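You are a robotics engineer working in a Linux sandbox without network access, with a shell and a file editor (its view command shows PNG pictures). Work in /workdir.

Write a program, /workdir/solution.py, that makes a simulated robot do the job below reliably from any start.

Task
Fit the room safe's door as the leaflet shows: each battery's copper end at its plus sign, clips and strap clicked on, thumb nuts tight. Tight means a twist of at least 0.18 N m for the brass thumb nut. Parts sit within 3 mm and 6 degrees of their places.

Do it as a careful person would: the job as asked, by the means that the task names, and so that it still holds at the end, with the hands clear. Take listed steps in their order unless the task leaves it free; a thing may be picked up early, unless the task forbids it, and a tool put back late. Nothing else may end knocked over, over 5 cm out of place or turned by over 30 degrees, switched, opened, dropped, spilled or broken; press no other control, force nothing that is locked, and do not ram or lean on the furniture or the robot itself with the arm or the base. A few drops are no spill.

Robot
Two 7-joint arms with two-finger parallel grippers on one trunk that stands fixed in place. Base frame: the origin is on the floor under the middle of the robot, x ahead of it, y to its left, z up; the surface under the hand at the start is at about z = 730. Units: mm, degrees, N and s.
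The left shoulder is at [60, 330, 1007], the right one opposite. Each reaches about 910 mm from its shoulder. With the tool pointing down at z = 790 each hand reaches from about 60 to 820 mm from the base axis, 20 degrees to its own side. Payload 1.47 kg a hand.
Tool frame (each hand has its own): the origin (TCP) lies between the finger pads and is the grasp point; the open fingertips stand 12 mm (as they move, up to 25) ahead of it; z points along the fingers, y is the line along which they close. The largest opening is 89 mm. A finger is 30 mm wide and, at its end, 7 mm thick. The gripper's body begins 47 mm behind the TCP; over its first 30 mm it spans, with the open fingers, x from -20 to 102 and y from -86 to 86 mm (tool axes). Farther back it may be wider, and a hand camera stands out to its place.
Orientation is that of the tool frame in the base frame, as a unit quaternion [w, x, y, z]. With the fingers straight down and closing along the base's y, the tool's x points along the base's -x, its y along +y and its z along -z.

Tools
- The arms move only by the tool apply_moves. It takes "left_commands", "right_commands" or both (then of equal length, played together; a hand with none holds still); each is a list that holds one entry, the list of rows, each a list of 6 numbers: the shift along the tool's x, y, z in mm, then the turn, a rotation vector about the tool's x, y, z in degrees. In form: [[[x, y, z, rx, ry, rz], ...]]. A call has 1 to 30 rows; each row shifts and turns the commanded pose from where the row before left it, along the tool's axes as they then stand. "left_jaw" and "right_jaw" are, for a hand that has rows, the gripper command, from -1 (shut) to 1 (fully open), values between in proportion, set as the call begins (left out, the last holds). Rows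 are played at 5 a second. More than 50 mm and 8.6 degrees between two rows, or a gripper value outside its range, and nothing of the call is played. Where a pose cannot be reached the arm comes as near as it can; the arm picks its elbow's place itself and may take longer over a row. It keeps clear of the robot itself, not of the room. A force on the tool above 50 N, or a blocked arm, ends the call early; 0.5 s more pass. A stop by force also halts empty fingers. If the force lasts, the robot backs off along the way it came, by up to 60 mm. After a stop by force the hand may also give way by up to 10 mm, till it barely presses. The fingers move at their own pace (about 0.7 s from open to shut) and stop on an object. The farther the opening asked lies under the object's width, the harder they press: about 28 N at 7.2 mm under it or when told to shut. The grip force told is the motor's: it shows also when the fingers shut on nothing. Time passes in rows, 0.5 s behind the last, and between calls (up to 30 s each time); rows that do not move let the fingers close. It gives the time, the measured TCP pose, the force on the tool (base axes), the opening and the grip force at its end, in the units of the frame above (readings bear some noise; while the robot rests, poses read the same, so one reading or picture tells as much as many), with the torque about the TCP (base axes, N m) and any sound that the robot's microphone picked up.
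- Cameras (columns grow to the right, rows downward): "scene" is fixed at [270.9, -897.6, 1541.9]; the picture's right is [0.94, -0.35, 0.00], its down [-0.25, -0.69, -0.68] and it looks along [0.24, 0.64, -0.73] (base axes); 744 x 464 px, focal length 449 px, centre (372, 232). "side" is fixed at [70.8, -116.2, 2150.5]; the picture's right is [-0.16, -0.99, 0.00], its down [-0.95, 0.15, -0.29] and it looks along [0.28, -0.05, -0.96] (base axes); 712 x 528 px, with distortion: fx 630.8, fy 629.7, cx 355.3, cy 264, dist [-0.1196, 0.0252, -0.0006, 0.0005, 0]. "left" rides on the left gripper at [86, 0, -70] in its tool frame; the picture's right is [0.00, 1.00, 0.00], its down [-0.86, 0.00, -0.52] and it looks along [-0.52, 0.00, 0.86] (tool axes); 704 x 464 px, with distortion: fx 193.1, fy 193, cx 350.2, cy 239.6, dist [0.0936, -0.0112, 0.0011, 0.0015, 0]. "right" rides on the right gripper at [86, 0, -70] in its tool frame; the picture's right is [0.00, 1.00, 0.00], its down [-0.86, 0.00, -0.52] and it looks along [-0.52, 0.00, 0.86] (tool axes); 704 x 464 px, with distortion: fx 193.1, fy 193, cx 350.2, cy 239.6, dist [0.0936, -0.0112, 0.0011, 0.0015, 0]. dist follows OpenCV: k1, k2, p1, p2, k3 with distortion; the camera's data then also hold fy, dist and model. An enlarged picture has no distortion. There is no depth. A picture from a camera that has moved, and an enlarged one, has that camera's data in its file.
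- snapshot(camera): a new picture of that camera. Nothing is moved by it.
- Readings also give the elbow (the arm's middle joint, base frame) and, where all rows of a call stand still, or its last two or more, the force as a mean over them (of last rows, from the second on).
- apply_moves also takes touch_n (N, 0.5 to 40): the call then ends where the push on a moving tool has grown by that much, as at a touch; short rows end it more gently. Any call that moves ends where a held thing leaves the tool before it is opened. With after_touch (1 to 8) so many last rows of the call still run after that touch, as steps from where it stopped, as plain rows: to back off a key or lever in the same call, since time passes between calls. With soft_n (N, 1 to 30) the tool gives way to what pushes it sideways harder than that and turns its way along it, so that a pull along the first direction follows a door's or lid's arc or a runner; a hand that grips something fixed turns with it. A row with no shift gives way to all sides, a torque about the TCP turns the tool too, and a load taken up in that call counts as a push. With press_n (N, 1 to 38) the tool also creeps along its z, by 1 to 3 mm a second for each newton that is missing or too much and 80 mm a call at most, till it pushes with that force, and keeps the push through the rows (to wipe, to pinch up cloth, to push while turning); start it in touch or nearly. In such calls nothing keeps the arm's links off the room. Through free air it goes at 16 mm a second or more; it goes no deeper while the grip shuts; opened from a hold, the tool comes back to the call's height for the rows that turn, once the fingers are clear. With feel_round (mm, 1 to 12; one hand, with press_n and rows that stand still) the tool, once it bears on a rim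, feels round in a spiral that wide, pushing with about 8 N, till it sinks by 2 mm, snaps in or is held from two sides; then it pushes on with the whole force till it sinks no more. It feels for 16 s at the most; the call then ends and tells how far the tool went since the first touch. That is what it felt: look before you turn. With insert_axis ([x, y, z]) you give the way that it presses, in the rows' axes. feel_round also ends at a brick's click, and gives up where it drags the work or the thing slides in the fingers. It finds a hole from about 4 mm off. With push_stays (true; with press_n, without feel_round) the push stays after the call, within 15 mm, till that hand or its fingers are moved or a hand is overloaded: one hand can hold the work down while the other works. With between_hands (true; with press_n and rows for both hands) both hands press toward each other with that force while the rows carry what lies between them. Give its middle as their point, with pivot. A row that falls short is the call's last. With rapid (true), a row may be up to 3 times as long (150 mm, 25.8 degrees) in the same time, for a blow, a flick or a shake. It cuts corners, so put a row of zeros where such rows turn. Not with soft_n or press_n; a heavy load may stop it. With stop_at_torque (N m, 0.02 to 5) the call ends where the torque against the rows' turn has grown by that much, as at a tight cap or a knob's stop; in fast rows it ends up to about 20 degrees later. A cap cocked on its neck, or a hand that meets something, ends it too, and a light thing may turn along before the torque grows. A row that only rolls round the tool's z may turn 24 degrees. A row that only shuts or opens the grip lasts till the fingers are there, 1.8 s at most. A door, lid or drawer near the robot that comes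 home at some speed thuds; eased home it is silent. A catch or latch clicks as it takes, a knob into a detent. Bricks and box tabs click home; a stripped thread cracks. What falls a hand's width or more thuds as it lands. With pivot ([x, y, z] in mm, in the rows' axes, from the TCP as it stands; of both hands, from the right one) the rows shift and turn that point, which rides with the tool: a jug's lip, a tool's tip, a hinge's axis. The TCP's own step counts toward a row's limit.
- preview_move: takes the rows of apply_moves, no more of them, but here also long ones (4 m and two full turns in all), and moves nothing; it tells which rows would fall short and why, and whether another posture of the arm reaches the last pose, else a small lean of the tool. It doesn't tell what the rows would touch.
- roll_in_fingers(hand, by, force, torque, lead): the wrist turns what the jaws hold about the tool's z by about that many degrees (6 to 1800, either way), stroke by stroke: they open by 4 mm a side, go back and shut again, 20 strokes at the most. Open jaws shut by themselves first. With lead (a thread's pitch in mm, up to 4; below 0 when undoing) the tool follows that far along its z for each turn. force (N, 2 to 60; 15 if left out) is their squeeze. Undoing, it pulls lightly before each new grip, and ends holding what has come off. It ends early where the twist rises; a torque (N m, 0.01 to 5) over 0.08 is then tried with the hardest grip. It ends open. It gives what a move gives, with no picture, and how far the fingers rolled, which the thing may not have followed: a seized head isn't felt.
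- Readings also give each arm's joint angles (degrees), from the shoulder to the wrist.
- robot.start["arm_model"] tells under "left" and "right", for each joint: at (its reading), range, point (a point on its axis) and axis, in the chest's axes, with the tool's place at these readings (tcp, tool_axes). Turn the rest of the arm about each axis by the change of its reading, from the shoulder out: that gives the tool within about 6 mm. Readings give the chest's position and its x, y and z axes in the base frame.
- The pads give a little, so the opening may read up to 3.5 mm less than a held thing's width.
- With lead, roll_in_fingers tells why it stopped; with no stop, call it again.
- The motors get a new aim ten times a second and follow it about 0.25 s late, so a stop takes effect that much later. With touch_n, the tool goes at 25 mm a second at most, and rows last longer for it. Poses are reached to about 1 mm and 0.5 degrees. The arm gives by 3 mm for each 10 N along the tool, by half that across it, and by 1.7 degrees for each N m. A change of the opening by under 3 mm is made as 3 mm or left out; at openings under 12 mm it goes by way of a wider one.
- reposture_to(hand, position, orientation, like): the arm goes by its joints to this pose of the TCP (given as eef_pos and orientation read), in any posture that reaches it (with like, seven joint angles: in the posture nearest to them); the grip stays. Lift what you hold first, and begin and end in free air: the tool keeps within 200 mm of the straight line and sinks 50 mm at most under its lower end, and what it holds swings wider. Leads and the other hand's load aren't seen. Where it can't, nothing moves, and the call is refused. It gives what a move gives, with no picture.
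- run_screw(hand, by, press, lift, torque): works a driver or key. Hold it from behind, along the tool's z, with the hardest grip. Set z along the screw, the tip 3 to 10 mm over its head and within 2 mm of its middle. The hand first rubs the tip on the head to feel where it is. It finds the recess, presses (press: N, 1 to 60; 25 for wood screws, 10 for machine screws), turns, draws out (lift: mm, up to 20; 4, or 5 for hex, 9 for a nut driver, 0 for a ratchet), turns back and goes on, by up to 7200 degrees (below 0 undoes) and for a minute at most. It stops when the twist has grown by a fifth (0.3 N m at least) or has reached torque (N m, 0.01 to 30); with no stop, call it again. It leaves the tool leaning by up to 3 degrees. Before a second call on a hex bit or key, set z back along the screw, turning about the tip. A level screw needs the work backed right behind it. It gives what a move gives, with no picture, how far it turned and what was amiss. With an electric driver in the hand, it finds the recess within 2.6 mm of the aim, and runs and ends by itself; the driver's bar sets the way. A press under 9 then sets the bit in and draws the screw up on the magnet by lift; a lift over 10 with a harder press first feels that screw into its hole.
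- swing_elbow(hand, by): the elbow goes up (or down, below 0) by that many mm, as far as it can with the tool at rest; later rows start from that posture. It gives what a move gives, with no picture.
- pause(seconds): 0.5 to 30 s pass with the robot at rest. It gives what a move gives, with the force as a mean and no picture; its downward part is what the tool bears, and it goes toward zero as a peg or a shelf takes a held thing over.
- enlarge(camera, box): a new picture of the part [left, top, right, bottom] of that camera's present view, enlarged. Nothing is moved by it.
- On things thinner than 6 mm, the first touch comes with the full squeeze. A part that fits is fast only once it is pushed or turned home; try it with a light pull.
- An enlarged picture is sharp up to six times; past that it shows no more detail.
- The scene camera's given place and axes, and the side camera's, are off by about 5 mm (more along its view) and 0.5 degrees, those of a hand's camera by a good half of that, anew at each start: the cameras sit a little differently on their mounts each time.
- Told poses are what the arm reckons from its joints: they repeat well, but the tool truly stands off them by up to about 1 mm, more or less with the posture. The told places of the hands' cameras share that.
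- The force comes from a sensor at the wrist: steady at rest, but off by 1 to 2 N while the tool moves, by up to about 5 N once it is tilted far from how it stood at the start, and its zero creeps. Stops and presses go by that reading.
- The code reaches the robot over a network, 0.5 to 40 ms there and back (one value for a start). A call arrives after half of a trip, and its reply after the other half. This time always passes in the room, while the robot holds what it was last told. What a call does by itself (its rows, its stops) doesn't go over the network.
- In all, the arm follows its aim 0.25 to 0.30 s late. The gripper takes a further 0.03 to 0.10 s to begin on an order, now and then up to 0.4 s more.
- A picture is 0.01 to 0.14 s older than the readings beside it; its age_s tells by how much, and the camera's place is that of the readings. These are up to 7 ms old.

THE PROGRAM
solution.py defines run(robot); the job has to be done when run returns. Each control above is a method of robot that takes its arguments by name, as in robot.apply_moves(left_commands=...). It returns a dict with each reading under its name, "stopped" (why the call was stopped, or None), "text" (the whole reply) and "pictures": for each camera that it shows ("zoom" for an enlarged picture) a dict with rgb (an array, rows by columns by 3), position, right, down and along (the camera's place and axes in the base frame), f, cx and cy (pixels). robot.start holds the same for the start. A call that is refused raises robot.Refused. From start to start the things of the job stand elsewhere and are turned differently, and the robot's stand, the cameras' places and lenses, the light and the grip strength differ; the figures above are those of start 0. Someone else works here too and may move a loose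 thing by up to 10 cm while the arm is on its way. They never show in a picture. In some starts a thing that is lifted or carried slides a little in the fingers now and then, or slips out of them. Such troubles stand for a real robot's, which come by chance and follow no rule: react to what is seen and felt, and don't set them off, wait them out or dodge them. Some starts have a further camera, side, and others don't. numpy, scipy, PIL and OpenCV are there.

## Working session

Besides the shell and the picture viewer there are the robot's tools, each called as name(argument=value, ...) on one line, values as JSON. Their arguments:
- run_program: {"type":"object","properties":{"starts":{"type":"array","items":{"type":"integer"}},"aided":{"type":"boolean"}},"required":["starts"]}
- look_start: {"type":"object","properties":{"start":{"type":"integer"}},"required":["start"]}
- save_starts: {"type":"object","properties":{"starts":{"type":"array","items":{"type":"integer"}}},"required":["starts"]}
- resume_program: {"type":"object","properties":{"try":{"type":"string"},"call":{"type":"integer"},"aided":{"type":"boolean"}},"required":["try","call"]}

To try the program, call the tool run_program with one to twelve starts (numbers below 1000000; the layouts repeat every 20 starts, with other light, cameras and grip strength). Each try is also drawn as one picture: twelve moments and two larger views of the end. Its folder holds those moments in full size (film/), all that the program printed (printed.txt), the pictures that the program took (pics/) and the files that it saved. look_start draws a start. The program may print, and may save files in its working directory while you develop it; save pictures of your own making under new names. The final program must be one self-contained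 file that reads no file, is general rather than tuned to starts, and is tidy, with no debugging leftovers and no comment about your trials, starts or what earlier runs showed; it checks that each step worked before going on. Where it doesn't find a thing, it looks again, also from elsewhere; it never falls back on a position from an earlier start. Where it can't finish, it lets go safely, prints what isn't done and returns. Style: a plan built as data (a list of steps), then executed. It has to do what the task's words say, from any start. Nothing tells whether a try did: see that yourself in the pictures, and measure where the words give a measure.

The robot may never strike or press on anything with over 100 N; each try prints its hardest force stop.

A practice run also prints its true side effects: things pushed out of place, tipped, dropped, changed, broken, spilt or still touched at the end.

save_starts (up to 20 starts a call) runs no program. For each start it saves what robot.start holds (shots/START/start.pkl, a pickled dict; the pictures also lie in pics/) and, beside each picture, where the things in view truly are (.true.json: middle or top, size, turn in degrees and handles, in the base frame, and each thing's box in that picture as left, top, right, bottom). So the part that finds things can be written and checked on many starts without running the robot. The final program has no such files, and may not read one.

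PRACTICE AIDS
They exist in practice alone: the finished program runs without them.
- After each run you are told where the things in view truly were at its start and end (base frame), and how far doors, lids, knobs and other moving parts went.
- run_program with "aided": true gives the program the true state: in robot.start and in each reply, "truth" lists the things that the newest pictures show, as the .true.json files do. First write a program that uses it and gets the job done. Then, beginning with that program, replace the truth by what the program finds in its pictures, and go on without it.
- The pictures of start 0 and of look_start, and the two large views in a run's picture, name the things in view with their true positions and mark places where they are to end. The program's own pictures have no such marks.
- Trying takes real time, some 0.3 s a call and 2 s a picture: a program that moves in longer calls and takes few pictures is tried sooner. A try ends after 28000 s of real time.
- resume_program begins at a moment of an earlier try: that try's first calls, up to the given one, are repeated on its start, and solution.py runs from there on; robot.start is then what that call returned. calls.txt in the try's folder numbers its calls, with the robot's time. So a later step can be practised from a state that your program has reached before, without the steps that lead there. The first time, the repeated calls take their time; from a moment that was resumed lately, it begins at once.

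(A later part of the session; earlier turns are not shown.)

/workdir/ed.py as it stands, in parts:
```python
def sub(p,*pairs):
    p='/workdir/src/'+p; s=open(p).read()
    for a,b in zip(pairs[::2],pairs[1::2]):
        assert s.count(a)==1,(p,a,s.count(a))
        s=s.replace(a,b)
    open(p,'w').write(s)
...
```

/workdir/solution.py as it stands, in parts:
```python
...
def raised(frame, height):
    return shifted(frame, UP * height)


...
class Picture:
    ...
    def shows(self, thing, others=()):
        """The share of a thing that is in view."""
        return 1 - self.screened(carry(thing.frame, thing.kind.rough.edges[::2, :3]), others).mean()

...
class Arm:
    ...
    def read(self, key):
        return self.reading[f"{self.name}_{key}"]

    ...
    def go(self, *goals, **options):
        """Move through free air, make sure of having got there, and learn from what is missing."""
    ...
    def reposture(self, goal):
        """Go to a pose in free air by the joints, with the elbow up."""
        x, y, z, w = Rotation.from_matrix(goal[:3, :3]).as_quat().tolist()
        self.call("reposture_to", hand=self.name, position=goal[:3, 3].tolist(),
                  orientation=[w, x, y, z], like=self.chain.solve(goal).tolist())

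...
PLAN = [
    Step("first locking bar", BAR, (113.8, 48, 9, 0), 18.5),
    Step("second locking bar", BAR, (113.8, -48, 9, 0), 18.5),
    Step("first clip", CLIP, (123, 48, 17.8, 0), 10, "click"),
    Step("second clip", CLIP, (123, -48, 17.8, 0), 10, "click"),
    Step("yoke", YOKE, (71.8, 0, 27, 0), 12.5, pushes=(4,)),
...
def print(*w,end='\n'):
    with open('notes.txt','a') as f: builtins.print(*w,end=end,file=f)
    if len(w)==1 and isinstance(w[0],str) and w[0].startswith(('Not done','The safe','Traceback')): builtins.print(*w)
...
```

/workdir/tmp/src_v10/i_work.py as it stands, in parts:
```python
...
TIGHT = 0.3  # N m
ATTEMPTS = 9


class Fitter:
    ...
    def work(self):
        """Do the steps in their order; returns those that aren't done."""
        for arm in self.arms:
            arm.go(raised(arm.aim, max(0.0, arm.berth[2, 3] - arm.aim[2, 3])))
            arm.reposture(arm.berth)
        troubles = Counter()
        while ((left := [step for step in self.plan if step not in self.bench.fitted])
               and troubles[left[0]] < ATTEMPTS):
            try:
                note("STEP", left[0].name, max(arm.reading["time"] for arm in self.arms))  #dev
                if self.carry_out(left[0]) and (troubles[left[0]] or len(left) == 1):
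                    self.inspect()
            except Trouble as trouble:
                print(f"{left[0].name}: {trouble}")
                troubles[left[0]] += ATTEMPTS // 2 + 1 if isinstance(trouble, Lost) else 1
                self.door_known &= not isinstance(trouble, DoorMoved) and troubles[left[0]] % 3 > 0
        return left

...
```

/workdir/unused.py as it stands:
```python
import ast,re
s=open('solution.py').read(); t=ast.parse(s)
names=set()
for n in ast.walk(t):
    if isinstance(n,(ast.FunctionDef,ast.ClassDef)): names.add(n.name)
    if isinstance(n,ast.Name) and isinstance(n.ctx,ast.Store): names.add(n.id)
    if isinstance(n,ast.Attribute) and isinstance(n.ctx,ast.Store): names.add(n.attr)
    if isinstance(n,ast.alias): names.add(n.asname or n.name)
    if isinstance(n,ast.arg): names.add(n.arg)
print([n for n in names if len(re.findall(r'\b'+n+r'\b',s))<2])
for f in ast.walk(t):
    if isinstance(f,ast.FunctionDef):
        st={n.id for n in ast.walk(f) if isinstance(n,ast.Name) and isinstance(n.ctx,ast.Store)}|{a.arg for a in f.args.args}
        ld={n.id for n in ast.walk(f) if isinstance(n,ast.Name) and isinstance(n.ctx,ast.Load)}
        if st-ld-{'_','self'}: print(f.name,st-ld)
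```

```bash
cd /workdir && cat src/f_bench.py src/g_holds.py
```

```text
# ---------------------------------------------------------------- the table

def footprint(thing):
    return cv2.convexHull(carry(thing.frame, thing.kind.rough.hull)[:, :2].astype(np.float32))


def overlap(first, second):
    """Whether the core of either thing lies in the other's footprint."""
    def enters(thing, outline):
        rim = carry(thing.frame, thing.kind.rough.hull)[::5, :2]
        core = 0.6 * rim + 0.4 * rim.mean(0)
        return np.mean([cv2.pointPolygonTest(outline, p, False) > 0 for p in core.tolist()]) > 0.2

    return enters(first, footprint(second)) or enters(second, footprint(first))


def differs(first, second, gap):
    """Whether two poses of a kind of thing fill different room, by more than a gap."""
    hull = carry(inverse(first.frame) @ second.frame, second.kind.rough.hull)
    return first.kind.rough.distances(hull).max() > gap


def distinct(things, count):
    """So many of the best of some guesses at one thing, no two of them alike."""
    chosen = []
    for thing in sorted(things, key=lambda thing: -thing.score):
        if len(chosen) < count and all(differs(thing, other, 3) for other in chosen):
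            chosen.append(thing)
    return chosen


def look_alikes(thing):
    """Poses, turned from a thing's by right angles, for which it may be mistaken."""
    kind = thing.kind
    extent = np.ptp(kind.rough.hull, axis=0)
    turns = [rotation.as_rotvec(degrees=True) for rotation in Rotation.create_group("O")
             if np.abs(np.abs(rotation.apply(extent)) - extent).max() < 14]
    turned = [Thing(kind, thing.frame @ turned_about(kind.rough.centroid, by, np.eye(4))) for by in turns]
    return [guess.frame for guess in distinct(turned, 12)]


def jolted(thing, jolts):
    """Poses round a thing's, none of whose points is much more than 10 mm off."""
    kind = thing.kind
    radii = np.linalg.norm(np.cross((kind.rough.hull - kind.middle)[:, None], np.eye(3)), axis=2).max(0)
    return [thing.frame @ shifted(turned_about(kind.middle, jolt[3:] * 600 / radii, np.eye(4)), jolt[:3] * 6)
            for jolt in jolts]


def at_rest(thing):
    """The turn that lays a thing in one of its resting poses, in a list if it is a small one."""
    ups = [thing.frame[:3, :3] @ rest[2, :3] for rest in thing.kind.rests]
    return [righting(up) for up in ups if slant(up) < 5]


def settled(kind, frame, up=UP):
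    """The pose in which a thing comes to lie on the table from this one, with some direction up."""
    hull = carry(frame, kind.rough.hull)
    foot = hull[hull[:, 2] < hull[:, 2].min() + 0.5].mean(0)
    frame = turned_about(foot, righting(frame[:3, :3] @ up), frame)
    return raised(frame, TABLE - lowest(kind.rough, frame))


def stands(kind, frame):
    """Whether a thing in this pose stands upright on the table."""
    return slant(frame[:3, 2]) < 1 and lowest(kind.rough, frame) < TABLE + 0.5


def plausibility(thing, others):
    """1 if a thing lies on the table or on others, less if it hangs in the air, 0 inside a part."""
    shape, frame = thing.solid
    low, parts = lowest(shape, frame) - TABLE, [solid for solid in others if solid[0] is not DOOR.shape]
    core = carry(frame, np.vstack(list(shape.paints.values())))
    if (collides(shape, frame, parts, -4)
            or any(other.contains(carry(inverse(there), core), -1.5) for other, there in parts)):
        return 0.0
    if low > -3 and collides(shape, frame, others, 3):
        return 1.0
    return float(np.interp(abs(low), (1.5, 3.5), (1.0, 0.5))) if at_rest(thing) else 0.5


class Bench:
    """What is known of the things on the table."""

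    def __init__(self, wanted):
        self.wanted = wanted
        self.door = self.leaflet = self.rack = None
        self.loose = []
        self.fitted = {}  # By the steps that fitted them.
        self.ground = np.zeros((0, 1, 2), np.float32)

    def fixtures(self):
        return [thing for thing in (self.door, self.leaflet, self.rack) if thing]

    def solids(self, but=None):
        things = [*self.fixtures(), *self.loose, *self.fitted.values()]
        return [thing.solid for thing in things if thing is not but]

    def near(self, point, radius, but=None):
        """The solids that may matter within a radius of a point."""
        return [(shape, frame) for shape, frame in self.solids(but)
                if shape.contains(carry(inverse(frame), [point]), radius)]

    def lacking(self):
        return self.wanted - Counter(thing.kind for thing in [*self.loose, *self.fitted.values()])

    def move_door(self, frame):
        change = frame @ inverse(self.door.frame)
        for thing in [self.door, *self.fitted.values()]:
            thing.frame = change @ thing.frame

    def find_fixtures(self, pictures):
        """Find the door, and the leaflet that faces the robot from behind it."""
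        doors = [thing for picture in pictures for thing in Overhead(picture, 4).recognise(DOOR, count=2)]
        for door in distinct(doors, 1):
            if door.score > 0.4:
                self.door = self.door or door
                self.move_door(door.frame)
        leaflets = [thing for picture in pictures
                    for thing in Overhead(picture, 4).recognise(LEAFLET, count=3, yaws=(-40, 40))
                    if self.door and thing.frame[0, 3] > self.door.frame[0, 3]
                    and len(picture.contour(*thing.solid)[0]) > 150]
        for leaflet in distinct(leaflets, 1):
            if leaflet.score > (0.9 * self.leaflet.score if self.leaflet else 0.4):
                self.leaflet = leaflet

    def review(self, pictures):
        """Forget the loose parts that the pictures show to be gone from their places."""
        for thing in list(self.loose):
            others = self.near(thing.middle, 150, thing)
            scores = [Overhead(picture, 2, others).judge(thing, 5, 6).score
                      for picture in pictures if picture.shows(thing, others) > 0.9]
            if scores and max(scores) < 0.3:
                note("  gone", thing.kind.name, thing.middle, scores)  #dev
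                self.loose.remove(thing)

    def find_parts(self, pictures, fallen=False, but=None):
        """Add what the pictures show of the parts that are lacking, and of the rack."""
        lacking, found = self.lacking() + Counter({RACK: self.rack is None}), []
        del lacking[but]
        screens = [thing.solid for thing in (self.door, self.leaflet) if thing]
        for picture in pictures:
            overhead = Overhead(picture, 2, screens)
            for kind in lacking:
                for rest in kind.rests if fallen else kind.rests[:1]:
                    found += [(thing, picture) for thing in overhead.recognise(kind, rest)]
        for thing, picture in sorted(found, key=lambda pair: (pair[0].kind is not RACK, -pair[0].score)):
            if thing.score < 0.3 or lacking[thing.kind] < 1:
                continue
            under = [other for other in self.fixtures() + self.loose if overlap(thing, other)]
            if under == [self.rack] and thing.kind is BATTERY:
                sight = picture.camera[:3, 3] - thing.frame[:3, 3]
                thing.frame = shifted(thing.frame, sight * (TABLE + 6 - thing.frame[2, 3]) / sight[2])
            elif under:
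                continue
            lacking[thing.kind] -= 1
            if thing.kind is RACK:
                self.rack = thing
            else:
                self.loose.append(thing)
            self.ground = cv2.convexHull(np.vstack([self.ground, footprint(thing)]))

    def identify(self, kind, pictures, point, radius, rounds, guesses=()):
        """The likeliest poses, at different places, of a part that may lie any way up near a point."""
        others = self.near(point, radius + 150)
        for picture, (shape, frame) in product(pictures, others):
            if shape is kind.rough:
                picture.ignore(shape, frame)
        reach = max(radius, kind.size + radius / 4) + 15
        overheads = [Overhead(picture, 1.5, others, point, reach) for picture in pictures]

        def weigh(frame, leeway=(6, 6, 6, 16, 16, 12)):
            thing = Thing(kind, frame)
            for share in (1, 0.3):
                thing.refit(pictures, np.array(leeway) * share, others)
            if not thing.perched and at_rest(thing):
                thing.frame = turned_about(thing.middle, at_rest(thing)[0], thing.frame)
            scores = [overhead.judge(thing, 1.5, 1).score for overhead in overheads]
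            # Of two guesses that fit alike, the one that accounts for more edges is better.
            shown, usual = (sum(picture.contour(kind.shape, *how)[2].sum() for picture in pictures)
                            for how in ((thing.frame, others), (settled(kind, thing.frame),)))
            thing.score = (np.mean(np.sqrt(scores)) ** 2 * (shown / max(usual, 1)) ** 0.6
                           * plausibility(thing, others))
            return thing

        levels = (0, 5.5, 14, 22, 30) if self.near(point, radius + kind.size) else (0,)
        seeds = [thing for overhead, rest, level in product(overheads, kind.rests, levels)
                 for thing in overhead.search(kind, raised(rest, level), 2)]
        found = [weigh(seed.frame, leeway) for seed in [*guesses, *distinct(seeds, 12)]
                 for leeway in ((5, 5, 1 + 4 * seed.perched, 0.5, 0.5, 12), (6, 6, 6, 16, 16, 12))]
        for n in range(rounds):
            found += [weigh(frame) for thing in distinct(found, 2 - n) for frame in look_alikes(thing)]
            found += [weigh(frame) for thing in distinct(found, 3)
                      for frame in jolted(thing, SCATTER[1 + 7 * n:8 + 7 * n])]
            found += [weigh(thing.frame, (2, 2, 2, 10, 10, 10)) for thing in distinct(found, 3)]
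        best = distinct(found, 1)
        best += distinct([thing for thing in found if np.linalg.norm(thing.middle - best[0].middle) > 20], 1)
        note("  identify", kind.name, [(round(float(t.score), 2), t.middle.round(), round(t.tilt)) for t in distinct(found, 3)])  #dev
        return [thing for thing in best if thing.score > 0.27]

    def free_spots(self, radius, but=None):
        """Places on the table, among the things seen there, with that much room round them."""
        outlines = [footprint(thing) for thing in self.fixtures() + self.loose if thing is not but]
        low, high = self.ground.min(0)[0], self.ground.max(0)[0]
        return [(x, y) for x in np.arange(low[0], high[0], 20.0) for y in np.arange(low[1], high[1], 20.0)
                if cv2.pointPolygonTest(self.ground, (x, y), True) > 0.6 * radius
                and all(cv2.pointPolygonTest(outline, (x, y), True) < -radius for outline in outlines)]


# ---------------------------------------------------------------- choosing holds and ways

CRUISE = 60.0  # The hand and its load travel this high over the table.
RELEASE = 4.5  # The fingers open by this much to let go.
HANDY_LEAN, MOST_LEAN = 55.0, 80.0
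WRIST_BEND = 12.0  # A straighter wrist may flip over.
PLAYS = ((3, 0.2, 20.0), (5, 0.7, 4.5), (9, 1.0, 2.5), (14, 2.5, 0.0))  # Opening to spare, room, cost.
STROKE = 29.0  # Fingertips that go so far across a locking bar roll it by a quarter turn.
DETOUR = 12.0  # The cost of setting a part down on its way.
SIGHTS = ((-12, -12), (-38, -12), (-14, 12), (24, 24))  # A line of sight's pitch, and the camera's.


@dataclass(eq=False)
class Release:
    """The pose over z = 0 in which a part is let go, and the direction in it that then ends up."""
    frame: np.ndarray
    up: np.ndarray
    cost: float


@dataclass(eq=False)
class Hold:
    """A way to hold a part: the tool's pose in the part's frame, and the opening."""
    kind: Kind
    tool: np.ndarray
    width: float
    cost: float
    centred: bool

    @property
    def lean(self):
        """How far the tool leans while the part is upright."""
        return float(slant(-self.tool[:3, 2]))

    @cached_property
    def possible(self):
        """Whether the hand meets the part with nothing but the pads."""
        part = [(self.kind.rough, np.eye(4))]
        return not (collides(fingers(self.width + 2, 14), self.tool, part, 0.2)
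                    or collides(HAND_BODY, self.tool, part, 3))

    @cached_property
    def release(self):
        """The best way to leave the part on the table."""
        kind, axis = self.kind, unit(righting(-self.tool[:3, 2]))
        best = Release(np.eye(4), UP, math.inf)
        for lean in np.arange(min(self.lean, MOST_LEAN - 2.5), -2.5, -2.5):
            tilt = self.lean - lean
            frame = kind.resting(pose(rotation=axis * tilt))
            drop = max(0.0, 1.1 - lowest(fingers(self.width, 10), frame @ self.tool))
            if tilt < best.cost and drop < 10 and lowest(HAND_BODY, raised(frame, drop) @ self.tool) > 8:
                ups = [kind.topples(*turn(axis * (tilt + off))[2].round(2)) for off in (0, -9, 9, 18)]
                fall = np.linalg.norm(righting(frame[:3, :3] @ ups[0]))
                # A part that lies on the lower finger is apt to roll back as that is drawn away.
                cost = (1.5 * slant(ups[0]) + sum(map(slant, ups[1:])) / 2 + fall + 6 * drop
                        + 3 * max(lean - HANDY_LEAN, 0) + 60 * abs((frame @ self.tool)[2, 1]) * (tilt > 1))
                best = Release(raised(frame, drop), ups[0], cost) if cost < best.cost else best
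        return best


@cache
def holds(kind):
    """All holds of a kind, and their tool poses and costs as arrays."""
    found = []
    for rank, grip in enumerate(kind.grips):
        for line, sense, lean in product(grip.lines, (1, -1), range(-180, 180, 10)):
            straight = -UP if abs(line[2]) < 1e-6 else np.cross(line, (1, 0, 0))
            ahead = turn(line * lean) @ straight
            tool = pose(grip.at)
            tool[:3, :3] = np.c_[np.cross(line * sense, ahead), line * sense, ahead]
            for (level, past), aside in product(enumerate(grip.past), (0, 8, -8, 12, -12)):
                offset = tool[:3, :3] @ (aside, 0, past - fingertip(grip.width))
                found.append(Hold(kind, shifted(tool, offset), grip.width,
                                  6 * rank + 3 * level + abs(aside) ** 3 / 128, aside == 0))
    return found, np.array([hold.tool for hold in found]), np.array([hold.cost for hold in found])


def alike(kind, frame):
    """The poses in which a thing looks as it does in this one."""
    period = kind.period or 30
    return [frame @ flat(0, 0, 0, turns * period) for turns in range(round(360 / period))]


def backed(tool, distance):
    return shifted(tool, -tool[:3, 2] * distance)


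def strain(arm, tools):
    """How awkward each of an array of tool poses is for an arm; infinite if out of the question."""
    lean, slack = slant(-tools[..., :3, 2]), arm.chain.slack(tools)
    twist = np.abs(arm.chain.wrist_turn(tools))
    cost = (np.maximum(lean / 2, 3 * lean - 2.5 * HANDY_LEAN) + 30 * np.abs(tools[..., 2, 1])
            + np.maximum(np.abs(slack - 255) - 195, 0) / 5 + np.maximum(twist / 60, (twist - 125) / 2))
    return np.where((lean > MOST_LEAN) | (twist > 152) | (slack < 0) | arm.crosses(tools), np.inf, cost)


@dataclass(eq=False)
class Move:
    """A plan to take a part, with the fingers opened by play beyond it, to a pose."""
    cost: float
    arm: Arm
    part: Thing
    hold: Hold
    play: float = 0.0
    goal: np.ndarray = None
    to_seat: bool = False
    checked: int = 0

    def __lt__(self, other):
        return self.cost < other.cost


class Planner:
    """Chooses how to hold parts and which ways to go, clear of what is on the table."""

    def __init__(self, bench, arms):
        self.bench, self.arms = bench, arms
        self.tried = []  # The holds that the part in work has been taken by so far.

    def has_room(self, arm, tool, width, play, gap, but=None):
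        """Whether an arm can bring its fingers to a pose, opened by play beyond a width."""
        shape, solids = fingers(width, play), self.bench.solids(but)
        return (lowest(shape, tool) > TABLE + min(gap, 1.0) and lowest(HAND_BODY, tool) > TABLE + 7
                and self.clears_leaflet(tool, width + play, 8)
                and not collides(shape, tool, solids, gap) and not collides(HAND_BODY, tool, solids, 5)
                and all(arm.reaches(there, WRIST_BEND) for there in (tool, self.cruising(backed(tool, 28)))))

    def clears_leaflet(self, tool, width, gap, load=None):
        leaflet = [thing.solid for thing in [self.bench.leaflet] if thing]
        return not (collides(HAND_BODY, tool, leaflet, gap)
                    or collides(fingers(round(width)), tool, leaflet, gap - 4)
                    or load and collides(load.kind.rough, tool @ load.frame, leaflet, gap - 4))

    def cheapest(self, part, frame, further, checks):
        """The cheapest Move of a part from a pose, or None.

        further(arm) bounds from below what each hold costs after the pick. Each check fills in
        some of a move and tells what that adds to its cost; it is asked only where it matters.
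        """
        def take(move):
            cost, hold = math.inf, move.hold
            for play, gap, tightness in PLAYS:
                if not (self.has_room(move.arm, frame @ hold.tool, hold.width, play, gap, part)
                        and hold.possible):
                    break
                move.play, cost = play, tightness
            return cost

        all_holds, tools, own_costs = holds(part.kind)
        repeats = sum(np.abs(tools - hold.tool)[:, :3, 1:3].max((1, 2)) < 0.3 for hold in self.tried)
        checks, moves, feasible = [checks[0], take, *checks[1:]], [], []
        for arm in self.arms:
            costs = own_costs + repeats ** 3 + strain(arm, frame @ tools) + further(arm)
            moves += [Move(costs[i], arm, part, all_holds[i]) for i in np.flatnonzero(np.isfinite(costs))]
        heapify(moves)
        while moves and len(feasible) < 8 and not (feasible and feasible[0].cost <= moves[0].cost):
            move = heappop(moves)
            move.cost += checks[move.checked](move)
            move.checked += 1
            if math.isfinite(move.cost):
                heappush(moves if move.checked < len(checks) else feasible, move)
        return feasible[0] if feasible else None

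    def direct(self, part, seat, most_lean):
        """A function that gives the best Move of a part from any pose to its seat, or None."""
        seats, tools = np.array(alike(part.kind, seat)), holds(part.kind)[1]

        @cache
        def further(arm):
            placing = 2 * strain(arm, seats[:, None] @ tools).min(0)
            return np.where(slant(-tools[:, :3, 2]) > most_lean + 0.1, np.inf, placing)

        @cache
        def best_seat(arm, hold):
            costs = strain(arm, seats @ hold.tool)
            for i in np.argsort(costs)[:np.isfinite(costs).sum() * (hold.centred or most_lean > 0)]:
                if self.has_room(arm, seats[i] @ hold.tool, hold.width, RELEASE, 0.3, part):
                    return seats[i], 2 * (costs[i] - costs.min())
            return None, math.inf

        def put_in(move):
            move.to_seat, (move.goal, cost) = True, best_seat(move.arm, move.hold)
            return cost

        return lambda frame: self.cheapest(part, frame, further, [put_in])

    def ferry(self, part, direct):
        """The best Move that sets a part down so that it can then be fitted or righted; or None."""
        lean, tries = slant(-holds(part.kind)[1][:, :3, 2]), iter(range(120))

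        def further(_):
            return np.minimum(lean, HANDY_LEAN) / 2 + np.maximum(lean - HANDY_LEAN, 0)

        def let_go(move, most_tilt=math.inf):
            release, counted = move.hold.release, max(move.hold.lean - HANDY_LEAN, 0)
            return release.cost - counted if slant(release.up) < most_tilt else math.inf

        def put_down(move):
            tilt, cost = slant(move.hold.release.up), math.inf
            for (goal, landed), count, _ in zip(self.places(move.arm, part, move.hold), range(20), tries):
                follows = direct(landed) if tilt < 10 else self.cheapest(
                    part, landed, further, [lambda second: let_go(second, tilt - 30)])
                if follows and follows.cost + count < cost:
                    move.goal, cost = goal, follows.cost + count
                if follows and (tilt >= 10 or cost < DETOUR + count or count > 4):
                    break
            return DETOUR + cost

        return self.cheapest(part, part.frame, further, [let_go, put_down])

    def stroke(self, part):
        """The best Move that rolls a bar from its side upright, under the shut fingertips; or None."""
        if part.kind is not BAR or part.perched or abs(part.tilt - 90) > 10:
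            return None
        way, moves = bearing(heading(-part.frame[:3, 2])), []
        goal = shifted(turned_about(carry(part.frame, (0, 0, 9)), righting(-way), part.frame), way * 18)
        for arm, x, back in product(self.arms, (35, 15), (0, 180)):
            top = carry(part.frame, (x, 0, 9)) + UP * 9
            tool = hand_pose(top + UP * fingertip(0) - way * STROKE / 4, heading(way) + back)
            cost = strain(arm, tool) - x / 10 + 100 * sum(hold.width == 0 for hold in self.tried)
            if math.isfinite(cost) and all(self.has_room(arm, there, 0, 0, 2, part)
                                           for there in (tool, shifted(tool, way * STROKE))):
                hold = Hold(BAR, inverse(part.frame) @ tool, 0, 0, True)
                moves.append(Move(cost, arm, part, hold, goal=goal))
        return None if collides(BAR.rough, goal, self.bench.solids(part), 2) else min(moves, default=None)

    def choose(self, parts, seat, most_lean):
        """The best next Move toward having one of some parts in a seat, or None."""
        directs = {part: self.direct(part, seat, most_lean) for part in parts}
        moves = [move for part in parts if (move := self.stroke(part) or directs[part](part.frame))]
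        if all(move.cost > 2 * DETOUR for move in moves):
            moves += [move for part in parts if (move := self.ferry(part, directs[part]))]
        return min(moves, default=None)

    def places(self, arm, part, hold):
        """Free poses in which to let a held part go, handy ones first, each with how it lands."""
        kind, release = part.kind, hold.release
        spots = self.bench.free_spots(min(kind.size + 15, 35), part)
        frames = np.array([flat(x, y, TABLE, yaw) @ release.frame
                           for x, y in spots for yaw in range(0, 360, 45)])
        stretch = np.linalg.norm(frames[:, :2, 3] - self.arms[-1].chain.shoulder[:2], axis=1)
        costs = (strain(arm, frames @ hold.tool) + np.maximum(stretch - 600, 0) / 8
                 + np.linalg.norm(frames[:, :3, 3] - part.middle, axis=1) / 40)
        solids, tried = self.bench.solids(part), Counter()
        for i in np.argsort(costs)[:np.isfinite(costs).sum()]:
            patch, tool = tuple(frames[i, :2, 3] // 60), frames[i] @ hold.tool
            tried[patch] += 1
            if tried[patch] <= 24 and self.clears_leaflet(tool, hold.width, 30):
                poses = frames[i], settled(kind, frames[i], release.up)
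                if (not any(collides(kind.rough, frame, solids, 15) for frame in poses)
                        and self.has_room(arm, tool, hold.width, 10, 5, part)):
                    tried[patch] += 11
                    yield poses

    def views(self, point, distance):
        """Arms and tool poses whose cameras look at a point from so far, the handiest first."""
        options = []
        for arm, yaw, (sight, pitch) in product(self.arms, range(0, 360, 30), SIGHTS):
            tool = lens_pose(point + turn(lean_toward(yaw, sight)) @ UP * distance, yaw, pitch)
            options.append((float(strain(arm, tool)) + 4 * arm.parked + (pitch - sight) / 9, arm, tool))
        for cost, arm, tool in sorted(options, key=lambda option: option[0]):
            if math.isfinite(cost) and self.has_room(arm, tool, 60, 0, 10):
                yield arm, tool

    @staticmethod
    def cruising(tool, load=None):
        """A pose, raised if need be till the hand and its load clear everything low."""
        low = min(lowest(fingers(20), tool), lowest(HAND_BODY, tool),
                  lowest(load.kind.rough, tool @ load.frame) if load else math.inf)
        return raised(tool, max(0.0, TABLE + CRUISE - low))

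    def route(self, arm, goal):
        """Poses that lead to a goal: up, across (round the leaflet if need be) and down."""
        first, last = self.cruising(arm.aim, arm.load), self.cruising(goal, arm.load)
        away, width = np.array([-1.0, 0, 0]), arm.read("width")
        for gap, (out, back) in product((20, 6, 0), sorted(product((0, 70, 150, 260), repeat=2), key=sum)):
            way = [first, shifted(first, away * out), shifted(last, away * back), last]
            legs = [tool for a, b in zip(way, way[1:]) for tool in arm.between(a, b, 25)]
            legs = [tool for tool in legs if not (np.allclose(tool, first) or np.allclose(tool, last))]
            if all(self.clears_leaflet(tool, width, gap, arm.load) and arm.reaches(tool) for tool in legs):
                way = [arm.aim, *way, goal]
                return [b for a, b in zip(way, way[1:]) if not np.allclose(a, b, atol=1e-3)] or [goal]
        raise Trouble("there is no free way")

    def park(self, arm):
        if not arm.parked:
            self.go_by_way(arm, arm.berth)

    def go_by_way(self, arm, goal, **options):
        """Follow a route. To and from the berth it leads high, over whatever stands next door."""
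        if arm.parked or goal is arm.berth:
            low = goal if arm.parked else arm.aim
            high = raised(low, max(0.0, arm.berth[2, 3] - 120 - low[2, 3]))
            if arm.reaches(high):
                arm.go(*self.route(arm, high), **options)
        arm.go(*self.route(arm, goal), step=36 if arm.load else 48, **options)

    def travel(self, arm, goal, **options):
        """Bring an arm to a pose through free air, with the other one out of its way."""
        for other in self.arms:
            if other is not arm:
                self.park(other)
        self.go_by_way(arm, goal, **options)
        if arm.wound:
            arm.unwind()
            self.go_by_way(arm, goal, **options)
```

```bash
cd /workdir && cat ed.py build.py x_dev.py x_drop.py; cat rep.py | head -50
```

```text
def sub(p,*pairs):
    p='/workdir/src/'+p; s=open(p).read()
    for a,b in zip(pairs[::2],pairs[1::2]):
        assert s.count(a)==1,(p,a,s.count(a))
        s=s.replace(a,b)
    open(p,'w').write(s)
def between(p,start,end,new):
    p='/workdir/src/'+p; s=open(p).read(); i=s.index(start); j=s.index(end,i) if end else len(s)
    open(p,'w').write(s[:i]+new+s[j:])
import glob,sys
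final='--final' in sys.argv
s=open('/workdir/src/head.py').read()+''.join(open(f).read() for f in sorted(glob.glob('/workdir/src/[a-z]_*.py')))
if final: s=''.join(l for l in s.splitlines(True) if not l.rstrip().endswith('#dev'))
for f in sys.argv[1:]:
    if f!='--final': s+='\n\n'+open(f).read()
open('/workdir/solution.py','w').write(s)
import pickle, traceback, time
LOG=[]; NPIC=[0]
np.set_printoptions(precision=2,suppress=True,linewidth=200,legacy='1.25')
import builtins
def print(*w,end='\n'):
    with open('notes.txt','a') as f: builtins.print(*w,end=end,file=f)
    if len(w)==1 and isinstance(w[0],str) and w[0].startswith(('Not done','The safe','Traceback')): builtins.print(*w)
def note(*w): print(*w)
def record(tag,pictures,kind,frame,radius=0):
    B=FITTER[0].bench
    LOG.append(dict(tag=tag,n=pictures[0].n,ns=[p.n for p in pictures],kind=kind.name,frame=frame.copy(),radius=radius,things=[(t.kind.name,t.frame.copy()) for t in B.fixtures()+B.loose],fitted=[(s.name,t.frame.copy()) for s,t in B.fitted.items()]))
    pickle.dump(LOG,open('log.pkl','wb'))
def keep(p,data,self):
    NPIC[0]+=1; p.n=NPIC[0]; p.w=self.read('width')
    d={k:v for k,v in data.items() if k!='rgb'}; d.update(mount=self.mount,width=p.w,hand=self.name,aim=self.aim,table=p.table,jpg=cv2.imencode('.png',data['rgb'])[1]); pickle.dump(d,open(f'p{p.n}.pkl','wb'))
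    print('  [p%d]'%p.n,end='')
FITTER=[]
_init=Fitter.__init__
def init(self,*a): _init(self,*a); FITTER[:]=[self]
Fitter.__init__=init
_run=run
def run(robot):
    try: _run(robot)
    except Exception: print(traceback.format_exc())
    import resource; print('MEM',resource.getrusage(resource.RUSAGE_SELF).ru_maxrss//1024,'MB cpu',round(time.process_time()))

import random
RNG=random.Random(); DROPPED=Counter(); TRUTH=[[]]
PDROP,PDOOR=0.5,0.4
_gbw=Planner.go_by_way
def gbw(self,arm,goal,**o):
    f=FITTER[0]; step=[s for s in f.plan if s not in f.bench.fitted][:1]
    if arm.load and step and not DROPPED[step[0]]:
        DROPPED[step[0]]=1
        if RNG.random()<PDROP:
            way=self.route(arm,goal); poses=[t for a,b in zip([arm.aim,*way],way) for t in arm.between(a,b,36)]
            k=len(poses)-1 if RNG.random()<PDOOR else RNG.randrange(0,len(poses))
            if k: arm.play(poses[:k])
            print('DROP',arm.load.kind.name,'at',(inverse(f.bench.door.frame)@arm.aim@arm.load.frame)[:3,3])
            arm.play(poses[k:k+2],width=arm.grip+5); arm.set_width(arm.grip-10)
            raise Trouble('practice drop')
    _gbw(self,arm,goal,**o)
Planner.go_by_way=gbw
_find=Lookout.find
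def find(self,kind,point):
    try: part=_find(self,kind,point); print('FOUND',kind.name,round(part.score,2),part.middle,'tilt',round(part.tilt),'door',(inverse(self.bench.door.frame)@pose(part.middle))[:3,3]); return part
    finally:
        nm={'clip':'guide clip','motor':'worm motor','battery':'double-a battery'}.get(kind.name,kind.name)
        t=FITTER[0].arms[0].robot.enlarge(camera='scene',box=[0,0,744,464]).get('truth') or []
        if isinstance(t,dict): t=t.get('things',[])
        print('TRUE',[(x['centre'],x.get('size')) for x in t if x['name']==nm])
Lookout.find=find
_work=Fitter.work
def work(self):
    RNG.seed(int(sum(self.arms[0].read('eef_pos'))*10+self.arms[0].lens['f']*100))
    while True:
        left=_work(self)
        if not left: return left
        print('GIVE UP',left[0].name)
        try:
            for a in self.arms: self.free_hand(a)
        except Trouble as t: print(t)
        self.bench.fitted[left[0]]=Thing(left[0].kind,flat(3000,0,0)); self.last_seen=None
        self.bench.wanted[left[0].kind]-=0
        try:
            for a in self.arms: self.planner.park(a)
        except Trouble as t: print(t)
Fitter.work=work
import sys,re,glob,os
for d in sorted(glob.glob(f'runs/{sys.argv[1]}_start*'),key=lambda s:int(s.split('start')[1])):
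    if len(sys.argv)>2 and d.split('start')[1] not in sys.argv[2:]: continue
    print('==',d); step=''
    for l in open(d+('/notes.txt' if os.path.exists(d+'/notes.txt') else '/printed.txt')):
        l=re.sub(r'\s*\[p\d+\]','',l.rstrip()).strip()
        if not l: continue
        w=l.split()[0]; v=[float(x) for x in re.findall(r'-?\d+\.?\d*(?:e-?\d+)?',l)]
        bad=False
        if w=='STEP': step=l[5:]
        elif w=='down': bad=abs(v[2])>1.5 or max(map(abs,v[:2]))>1.3
        elif w=='seated': bad=v[0]<0.52 or max(map(abs,v[1:4]))>1.3 or max(map(abs,v[4:6]))>2.5
        elif w=='door': bad=v[0]<0.5 or max(map(abs,v[1:3]))>2.2
        elif w=='see': bad=v[0]<0.55 or max(map(abs,v[1:3]))>5.5
        elif w=='held': bad=v[0]<0.5 or max(map(abs,v[1:4]))>2.2
        elif w=='load': bad=max(v[:3])<0.5 or v[3]>0
        elif w=='grip': bad=abs(v[2]-v[0])>2
        elif w=='pull': bad='snap' not in l or 'None' in l
        elif w=='direct': bad=v[1]>25 or v[2]<9
        elif w in('push','roll','line','plus','elbow','survey'): pass
        else: bad=True
        if bad: print('  ',step[:24].ljust(24),l[:230])
```

```bash
cd /workdir && cat src/c_models.py
```

```text
# ---------------------------------------------------------------- the things
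# Each stands on z = 0 of its own frame. The door's x runs toward the bolts and its y toward the
# key barrel, as in the leaflet's view from above.

ALONG_X = pose(rotation=(0, 90, 0))
ALONG_Y = pose(rotation=(90, 0, 0))

# Lines on which the fingers may close.
BY_X, BY_Y, BY_Z = np.eye(3)[:, None]
ROUND_Z = np.array([bearing(angle) for angle in range(0, 180, 30)])
ROUND_X = np.array([np.roll(bearing(angle), 1) for angle in range(0, 180, 30)])


@dataclass(eq=False)
class Grip:
    """Where the fingers can hold a part, in its frame."""
    width: float
    lines: np.ndarray
    at: tuple
    past: tuple  # How far the fingertips may go beyond that point, the best first.


@dataclass(eq=False)
class Kind:
    """A sort of thing."""
    name: str
    shape: Shape
    period: float = 360  # It looks the same again after such a turn about z; 0 if it is round.
    grips: tuple = ()
    falls: tuple = ()  # The turns by which it may lie otherwise than upright.
    rough: Shape = None  # How it looks from afar.
    roll: float = 360  # It looks the same again after such a turn about x.
    telltale: Shape = None  # A small feature that alone tells which way up it lies.

    def __post_init__(self):
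        self.rough = self.rough or self.shape
        self.middle = (self.rough.hull.min(0) + self.rough.hull.max(0)) / 2
        self.size = float(np.linalg.norm(self.rough.hull - self.middle, axis=1).max())
        self.rests = [self.resting(pose(rotation=fall)) for fall in ((0, 0, 0), *self.falls)]

    def resting(self, turned):
        """The pose, turned so, in which it stands on z = 0 with its middle over the origin."""
        x, y, _ = carry(turned, self.middle)
        return shifted(turned, (-x, -y, -carry(turned, self.rough.hull)[:, 2].min()))

    @cache
    def topples(self, *up):
        """The direction in its frame that comes to be on top when it is let go with this one up."""
        up, levers = unit(np.array(up)), self.rough.centroid - self.rough.hull
        for step in [0.05] * 40 + [0.01] * 10:
            tries = unit(up + step * (np.array(list(product((0, 1, -1), repeat=3)))))
            up = tries[(tries @ levers.T).max(1).argmin()]
        return up if self.falls else UP


def door_shape():
    shape = Shape(3).box((0, 0), (300, 190), 0, 5, weight=0)
    shape.line((150, -91, 5), (150, 91, 5))
    shape.box((-148.4, 0), (3, 190), 0, 14.8, bevel=0.3, weight=0.5)
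    shape.outline(rectangle((-107.9, -72), (62.3, 20.3)), 5.2)
    for side in (1, -1):
        shape.box((0, side * 93.5), (299.6, 3), 0, 14.8, bevel=0.3, weight=0.5)
        shape.rod((0, 0), 5.9, -17, 17, frame=pose((-155, side * 58, 7)) @ ALONG_Y, weight=0.5)
        # A locking bar's guide: bed, stop, rails and the cheeks that take the clip.
        shape.box((102, side * 48), (96, 27), 5, 8.8, bevel=0.3, foot=False)
        shape.box((56.2, side * 48), (4.2, 18), 8.8, 16.7, bevel=0.3, foot=False)
        for edge in (1, -1):
            shape.box((71.7, side * 48 + edge * 11.2), (25, 2.95), 8.8, 13.9, bevel=0.3, foot=False)
            shape.box((123, side * 48 + edge * 11.45), (15.35, 3.85), 8.8, 27.6, bevel=0.3, foot=False)
        # A post of the bridge, with its stud.
        shape.prism([(20, side * 72) + bearing(a)[:2] * 7.1 for a in range(30, 360, 60)], 5, 27)
        shape.rod((20, side * 72), 2.96, 27, 40.5, bevel=0.7, foot=False)
        # Two of the circuit board's four feet.
        shape.rod((-34 + side * 22, -50 + side * 15), 4.4, 5, 11)
        shape.rod((-34 + side * 22, -50 + side * 15), 1.9, 11, 18, bevel=0.7, foot=False)
        shape.rod((-34 + side * 22, -50 - side * 15), 2.9, 5, 11)
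        # The battery holder's walls and the tab that takes the strap.
        shape.box((-110 + side * 27.5, 0), (3, 88), 5, 16.7, bevel=0.3, weight=0.5)
        shape.box((-110, side * 42.4), (52, 3.3), 5, 13.8, bevel=0.3, weight=0.5)
        shape.box((-110, side * 42.5), (18, 2.9), 13.8, 22.3, bevel=0.3, weight=0.5, foot=False)
    for y in (-22, 0, 22):
        shape.box((-110, y), (52, 5.7), 7.4, 13.8, bevel=0.3, weight=0.5, foot=False)
    for y in (-33, -11, 11, 33):
        for size in ((44.5, 8.6), (43.3, 7.4)):
            shape.outline(rectangle((-110, y), size), 7.4, 0.3)
    for y in (4, -33):
        shape.rod((20, y), 7, 5, 7, foot=False).rod((20, y), 2.95, 7, 24.6, bevel=0.7, foot=False)
    shape.rod((-52, 72), 13.95, 5, 13.7, bevel=0.3).circle((-52, 72), 10.35, 13.7)
    shape.box((-30, 34), (44, 31), 5, 9.8, bevel=0.3).outline(rectangle((-30, 34), (37.4, 25.4)), 9.8)
    return shape.paint("slate", (70, 100, 130), (-15, 0, 15), 5).paint("brass", (100, 142), (-48, 48), 9)


def leaflet_shape():
    shape = Shape(10).prism([(-2, 0), (215, 0), (150, 266)], -210, 210, frame=ALONG_Y, weight=0)
    face = pose((-4, 0, 4), (0, -60, 0))
    shape.outline(rectangle((150, 0), (300, 420)), 0, frame=face)
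    shape.outline(rectangle((45, -120), (68, 108)), 0, frame=face)
    shape.outline([(87, 84), (33, 101), (11, -3), (66, -20)], 0, frame=face)
    shape.outline(rectangle((139, 0), (262, 400)), 0, 0.5, face)
    shape.outline(rectangle((139, 0), (88, 400)), 0, 0.5, face)
    return shape


def rack_shape():
    shape = Shape(3).box((0, 0), (129, 62), 0, 6)
    for slot in (-48.75, -16.25, 16.25, 48.75):
        for side in (1, -1):
            shape.box((slot + side * 9, 0), (2.5, 50), 6, 9.5, weight=0.3, foot=False)
    return shape.paint("wood", (-32.5, 0, 32.5), (-20, 0, 20), 6)


def pin_shape(step, block_weight):
    """A locking bar's pin on its block."""
    shape = Shape(step).box((-41.6, 0), (24.8, 18), 0, 18, bevel=1, weight=block_weight)
    return shape.rod((-42, 0), 2.92, 18, 30.3, bevel=0.7, foot=False)


def bar_shape():
    shape = pin_shape(1.5, 1.0)
    shape.rod((0, 0), 8.95, -29.2, 53.6, bevel=1.5, frame=pose((0, 0, 9)) @ ALONG_X, foot=False)
    return shape.paint("steel", range(-20, 50, 15), (-3.5, 3.5), 5.5, 12.5)


def staple_shape(width, length, height, back, paint):
    """A clip or the strap: a back with a leg at each end."""
    shape = Shape(1.2).box((0, 0), (width, length), height - back, height, bevel=1)
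    for side in (1, -1):
        shape.box((0, side * (length / 2 - 1.6)), (width, 3.2), 0, height - 2.5, bevel=1)
    return shape.paint(paint, (-4, 0, 4), np.linspace(-0.35, 0.35, 4) * length, height - back / 2)


def link_shape(size, thickness, rib, hole, paint):
    """The yoke or the bridge: a strip with a rib on it and a hole near each end."""
    shape = Shape(1.5).box((0, 0), size, 0, thickness, bevel=0.3)
    shape.box((0, 0), rib, thickness, 17, bevel=0.8, foot=False)
    shape.circle((0, hole), 4.1, thickness).circle((0, -hole), 4.1, thickness)
    return shape.paint(paint, (-3, 3), (-12, -4, 4, 12), 13).paint(paint, (0,), (-35, 35), 2)


def gear_kind(name, teeth, root, tip, paint, *falls):
    """A gear. From afar its teeth blur into a round edge."""
    toothed = Shape(1).rod((0, 0), root, 0, 10, weight=0)
    for tooth in range(teeth):
        toothed.prism([(root - 0.3, -1.45), (tip, -0.72), (tip, 0.72), (root - 0.3, 1.45)], 0, 10,
                      frame=flat(0, 0, 0, tooth * 360 / teeth))
    blurred = Shape(1).rod((0, 0), (root + tip) / 2, 0, 10)
    spots = (-root / 2 - 1, root / 2 + 1)
    for shape in (toothed, blurred):
        shape.rod((0, 0), 6.65, 10, 17, bevel=0.3, foot=False).circle((0, 0), 3.27, 17)
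        shape.paint(paint, spots, spots, 2.5, 7.5)
    grips = Grip(13.3, ROUND_Z, (0, 0, 14), (2.8,)), Grip(root + tip, ROUND_Z, (0, 0, 5), (2, 0))
    return Kind(name, toothed, 360 / teeth, grips, (OVER, ON_SIDE, *falls), blurred)


def barrel_shape():
    shape = Shape(1).rod((0, 0), 9.95, 0, 24, bevel=1.7).rod((0, 0), 11, 21.2, 25.8, bevel=1.3)
    shape.circle((0, 0), 5.95, 26).circle((0, 0), 3.65, 26)
    return shape.paint("brass", (-5.5, 5.5), (-5.5, 5.5), 4, 22)


def nut_shape():
    shape = Shape(1).rod((0, 0), 6, 0, 3.4, weight=0).rod((0, 0), 12.6, 3.4, 13.6, bevel=0.3)
    return shape.circle((0, 0), 3.2, 13.6).paint("brass", (-6, 6), (-6, 6), 6.5, 10.5)


def motor_shape():
    shaft = pose((0, 0, 10)) @ ALONG_X
    shape = Shape(1.2).box((-20.5, 0), (32.7, 23.6), 0.2, 19.8, bevel=3.7)
    shape.box((-38, 0), (2.45, 21.2), 1, 19, bevel=1.4)
    shape.line((-35, -7, 19.8), (-35, 7, 19.8)).line((-35, -7, 0.2), (-35, 7, 0.2), -UP)
    shape.rod((0, 0), 0.95, -4.1, 14.5, frame=shaft, foot=False)
    shape.rod((0, 0), 3.95, 14.5, 38.5, frame=shaft, weight=0.5)
    return shape.paint("steel", (-28, -20, -12), (-7, 7), 5, 15).paint("copper", (20, 26, 32), (0,), 10)


def board_shape():
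    shape = Shape(1.2).box((0, 0), (58, 44), 0, 1.5).box((0, 0), (19.8, 16), 1.5, 18, bevel=0.6)
    shape.rod((-19, 12), 5.9, 1.5, 8.9, bevel=0.5).box((19.4, -10.4), (11, 11), 1.5, 3.2)
    shape.circle((22, 15), 2.75, 1.5).circle((-22, -15), 2.75, 1.5)
    shape.paint("blue", (-5, 5), (-3, 3), 18).paint("black", (-20, -18), (12,), 9)
    shape.paint("green", (-25, 25), (0,), 0.75).paint("green", (-8, -1.6, 8), (16,), 0.75)
    return shape.paint("gilt", (-8, -1.6, 8), (-17, -14), 1.5)


def battery_shape():
    axis = pose((0, 0, 7)) @ ALONG_X
    shape = Shape(1).rod((0, 0), 7, -25, 23.3, bevel=0.4, frame=axis).band(7, 8.5, axis)
    shape.rod((0, 0), 2.8, 23.3, 24.8, bevel=0.3, frame=axis, weight=0.5, foot=False)
    shape.paint("teal", (-19, -13, -7, -1), (-2.5, 2.5), 11)
    return shape.paint("copper", (13, 16, 19), (-2.5, 2.5), 11)


OVER, ON_SIDE, ON_LEFT, ON_RIGHT = (180, 0, 0), (0, 90, 0), (-90, 0, 0), (90, 0, 0)

DOOR = Kind("door", door_shape())
LEAFLET = Kind("leaflet", leaflet_shape())
RACK = Kind("battery rack", rack_shape(), 180)
BAR = Kind("locking bar", bar_shape(), 360, (
    Grip(18, BY_Y, (-22, 0, 9), (3,)), Grip(18, BY_Y, (-42, 0, 9), (2,)),
    Grip(18, ROUND_X, (-3, 0, 9), (3.5,)), Grip(18, BY_Y, (22, 0, 9), (5,))),
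    (ON_LEFT, ON_RIGHT), telltale=pin_shape(1, 0))
CLIP = Kind("clip", staple_shape(15.3, 33.6, 15.4, 5.25, "red"), 180, (
    Grip(33.6, BY_Y, (0, 0, 8), (4, 1, -2, -5)), Grip(15.3, BY_X, (0, 0, 12.8), (2.3, 7)),
    *(Grip(15.3, line, (0, y, 7.7), (2, -3)) for line in (BY_X, BY_Z) for y in (-15, 15))),
    (ON_SIDE, OVER, ON_LEFT))
YOKE = Kind("yoke", link_shape((21.4, 119.5), 3.9, (14, 39.7), 48, "brass"), 180, (
    Grip(14, BY_X, (0, 0, 11), (5, 1)), Grip(39.7, BY_Y, (0, 0, 11), (5, 1)),
    *(Grip(14, BY_X, (0, y, 11), (5, 1)) for y in (-12, 12)),
    Grip(21.4, BY_X, (0, 0, 2), (4,)), Grip(17, BY_Z, (0, 0, 8.5), (2, -2)),
    Grip(39.7, BY_Y, (0, 0, 14.5), (2, -1))), ((0, 106, 0), OVER))
BARREL = Kind("key barrel", barrel_shape(), 0, (
    Grip(21.7, ROUND_Z, (0, 0, 22), (9, 4)), Grip(20, ROUND_Z, (0, 0, 10), (2, -2))),
    ((0, 87, 0), OVER))
MOTOR = Kind("motor", motor_shape(), 360, (
    *(Grip(24, BY_Y, (x, 0, 10), (3, 0)) for x in (-19, -29, -10)),
    Grip(20, BY_Z, (-20, 0, 10), (2,))), (ON_LEFT, ON_RIGHT, (0, -90, 0)), roll=180)
SMALL_GEAR = gear_kind("small gear", 15, 11.6, 14.0, "blue", (0, 130, 0))
LARGE_GEAR = gear_kind("large gear", 28, 22.55, 24.9, "ivory")
BOARD = Kind("circuit board", board_shape(), 360, (
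    Grip(16, BY_Y, (0, 0, 14), (3.5,)), Grip(19.8, BY_X, (0, 0, 14), (3.5,)),
    *(Grip(44, BY_Y, (x, 0, 1), (5,)) for x in (0, -18, 18))), (OVER, (130, 0, 0), (-137, 0, 0)))
BATTERY = Kind("battery", battery_shape(), 360, (
    Grip(50, BY_X, (0, 0, 7), (1, -2)), *(Grip(14, BY_Y, (x, 0, 7), (4.5, 2)) for x in (0, -16, 16))),
    roll=0.1)
STRAP = Kind("strap", staple_shape(18, 95.1, 13.8, 4, "white"), 180, (
    *(Grip(18, BY_X, (0, y, 12), (3, 6)) for y in (0, -20, 20, -36, 36)),
    *(Grip(18, BY_X, (0, y, 7), (3, 0)) for y in (-45, 45)),
    Grip(4, BY_Z, (0, 0, 11.8), (0,))), (ON_SIDE, OVER))
BRIDGE = Kind("gear bridge", link_shape((23.2, 167.1), 3.75, (12, 55.3), 72, "steel"), 180, (
    Grip(12, BY_X, (0, 0, 11), (4.5, 1)), Grip(55.3, BY_Y, (0, 0, 11), (4.5, 1)),
    *(Grip(12, BY_X, (0, y, 11), (4.5, 1)) for y in (-18, 18)),
    Grip(23.2, BY_X, (0, 0, 2), (4,)), Grip(17, BY_Z, (0, 0, 8.5), (2, -2)),
    Grip(55.3, BY_Y, (0, 0, 14.5), (2, -1))), ((0, 113, 0), OVER))
NUT = Kind("thumb nut", nut_shape(), 0, (
    Grip(25.2, ROUND_Z, (0, 0, 8.5), (5, 2.5, -1)), Grip(13.6, BY_Z, (0, 0, 6.8), (4,))), (OVER, ON_SIDE))


# ---------------------------------------------------------------- the hand

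CAMERA_IN_TOOL = pose((86.2, 0, -69.45), (0, -31.12, 0)) @ flat(0, 0, 0, 90)
HAND_BODY = (Shape(12).box((0, 0), (58, 108), -100, -45, weight=0)
             .box((0, 0), (76, 108), -170, -100, weight=0).rod((0, 0), 52, -300, -170, weight=0)
             .box((-46, 0), (28, 38), -124, -78, weight=0).box((55, 0), (44, 16), -135, -85, weight=0)
             .box((91, 0), (42, 38), -102, -60, weight=0))


def fingertip(width):
    """How far the fingertips stand ahead of the TCP at an opening."""
    return math.sqrt(55.25 ** 2 - (width / 2 - 8.9) ** 2) - 29.95


@cache
def fingers(width, play=0.0):
    """The room that the fingers take at an opening and at up to play mm more."""
    shape, tip = Shape(4), fingertip(width)
    for side, (breadth, thickness, back, front) in product((1, -1), (
            (30, 7.2, 42, 0), (16, 14.1, 42, 10.5), (32, 22, 52, 38), (32, 38, 66, 50), (16, 53, 95, 62))):
        depth = thickness + play / 2
        shape.box((0, side * (width + depth) / 2), (breadth, depth), tip - back, tip - front, weight=0)
    return shape


def finger_outline(width):
    """The lines along which the hand's camera sees the fingers against the background."""
    shape, tip = Shape(0.8), fingertip(width)
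    lines = [((15, 2.8, -1.46), (15, 5.8, -1.46)), ((15, 7.08, -3), (15, 7.08, -10)),
             ((6.95, 10.7, -10.58), (6.95, 13.3, -10.58)), ((6.95, 14.05, -12), (6.95, 14.05, -30)),
             ((-9, 0.08, -0.43), (9, 0.08, -0.43)), ((-15.44, 0.08, -6), (-15.44, 0.08, -26))]
    for ends in lines:
        for side in (1, -1):
            shape.line(*((x, side * (width / 2 + y), tip + z) for x, y, z in ends), -UP)
    return shape
```

```bash
cd /workdir && cp -r src tmp/src_v10b && python - <<'E'
from ed import *
sub('i_work.py',
'''        for arm in self.arms:
            arm.go(raised(arm.aim, max(0.0, arm.berth[2, 3] - arm.aim[2, 3])))
            arm.reposture(arm.berth)
        troubles''','''        for arm in self.arms:
            with suppress(Trouble):
                arm.go(raised(arm.aim, max(0.0, arm.berth[2, 3] - arm.aim[2, 3])))
                arm.reposture(arm.berth)
        troubles''',
'''            except Trouble as trouble:
                print(f"{left[0].name}: {trouble}")
''','''            except TROUBLES as trouble:
                print(f"{left[0].name}: {trouble}")
                if not isinstance(trouble, Trouble): print(traceback.format_exc())  #dev
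''',
'''            except Trouble as trouble:
                print(f"The {arm.name} hand''','''            except TROUBLES as trouble:
                print(f"The {arm.name} hand''',
'''ATTEMPTS = 9
''','''ATTEMPTS = 9
TROUBLES = (Trouble, ValueError, IndexError, cv2.error)  # A picture that shows too little spoils the sums.
''')
E
python build.py --final; awk 'length>110' solution.py; python unused.py; wc solution.py; head -20 solution.py; grep -n "note(\|record(\|keep(" solution.py
```

```text
['__lt__', '__post_init__']
  2324  13798 114673 solution.py
import math
from collections import Counter
from contextlib import suppress
from dataclasses import dataclass
from functools import cache, cached_property
from heapq import heapify, heappop, heappush
from itertools import islice, product

import cv2
import numpy as np
from numpy.linalg import inv as inverse
from scipy.spatial.transform import Rotation
from scipy.stats import qmc

# ---------------------------------------------------------------- geometry
# Poses are 4x4 matrices in the base frame. Lengths are mm, angles degrees.

TABLE = 730.0
UP = np.array([0.0, 0.0, 1.0])
```

```bash
cd /workdir && python - <<'E'
s=open('src/head.py').read()
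doc='''"""Fit a room safe's door as its leaflet shows.

PLAN, near the end, lists the steps, and a Fitter carries them out. Each thing has a small model of
its edges and colours, which is fitted to the pictures of the hands' cameras. A Planner picks the
hand and the hold for each part, and each step is checked by feel and by sight before the next.
"""
'''
open('src/head.py','w').write(doc+s)
E
python build.py --final; awk 'length>110' solution.py; python -c "import solution"; cp solution.py tmp/final_v11.py; cp -r src tmp/src_v11
```

```text
(no output)
```

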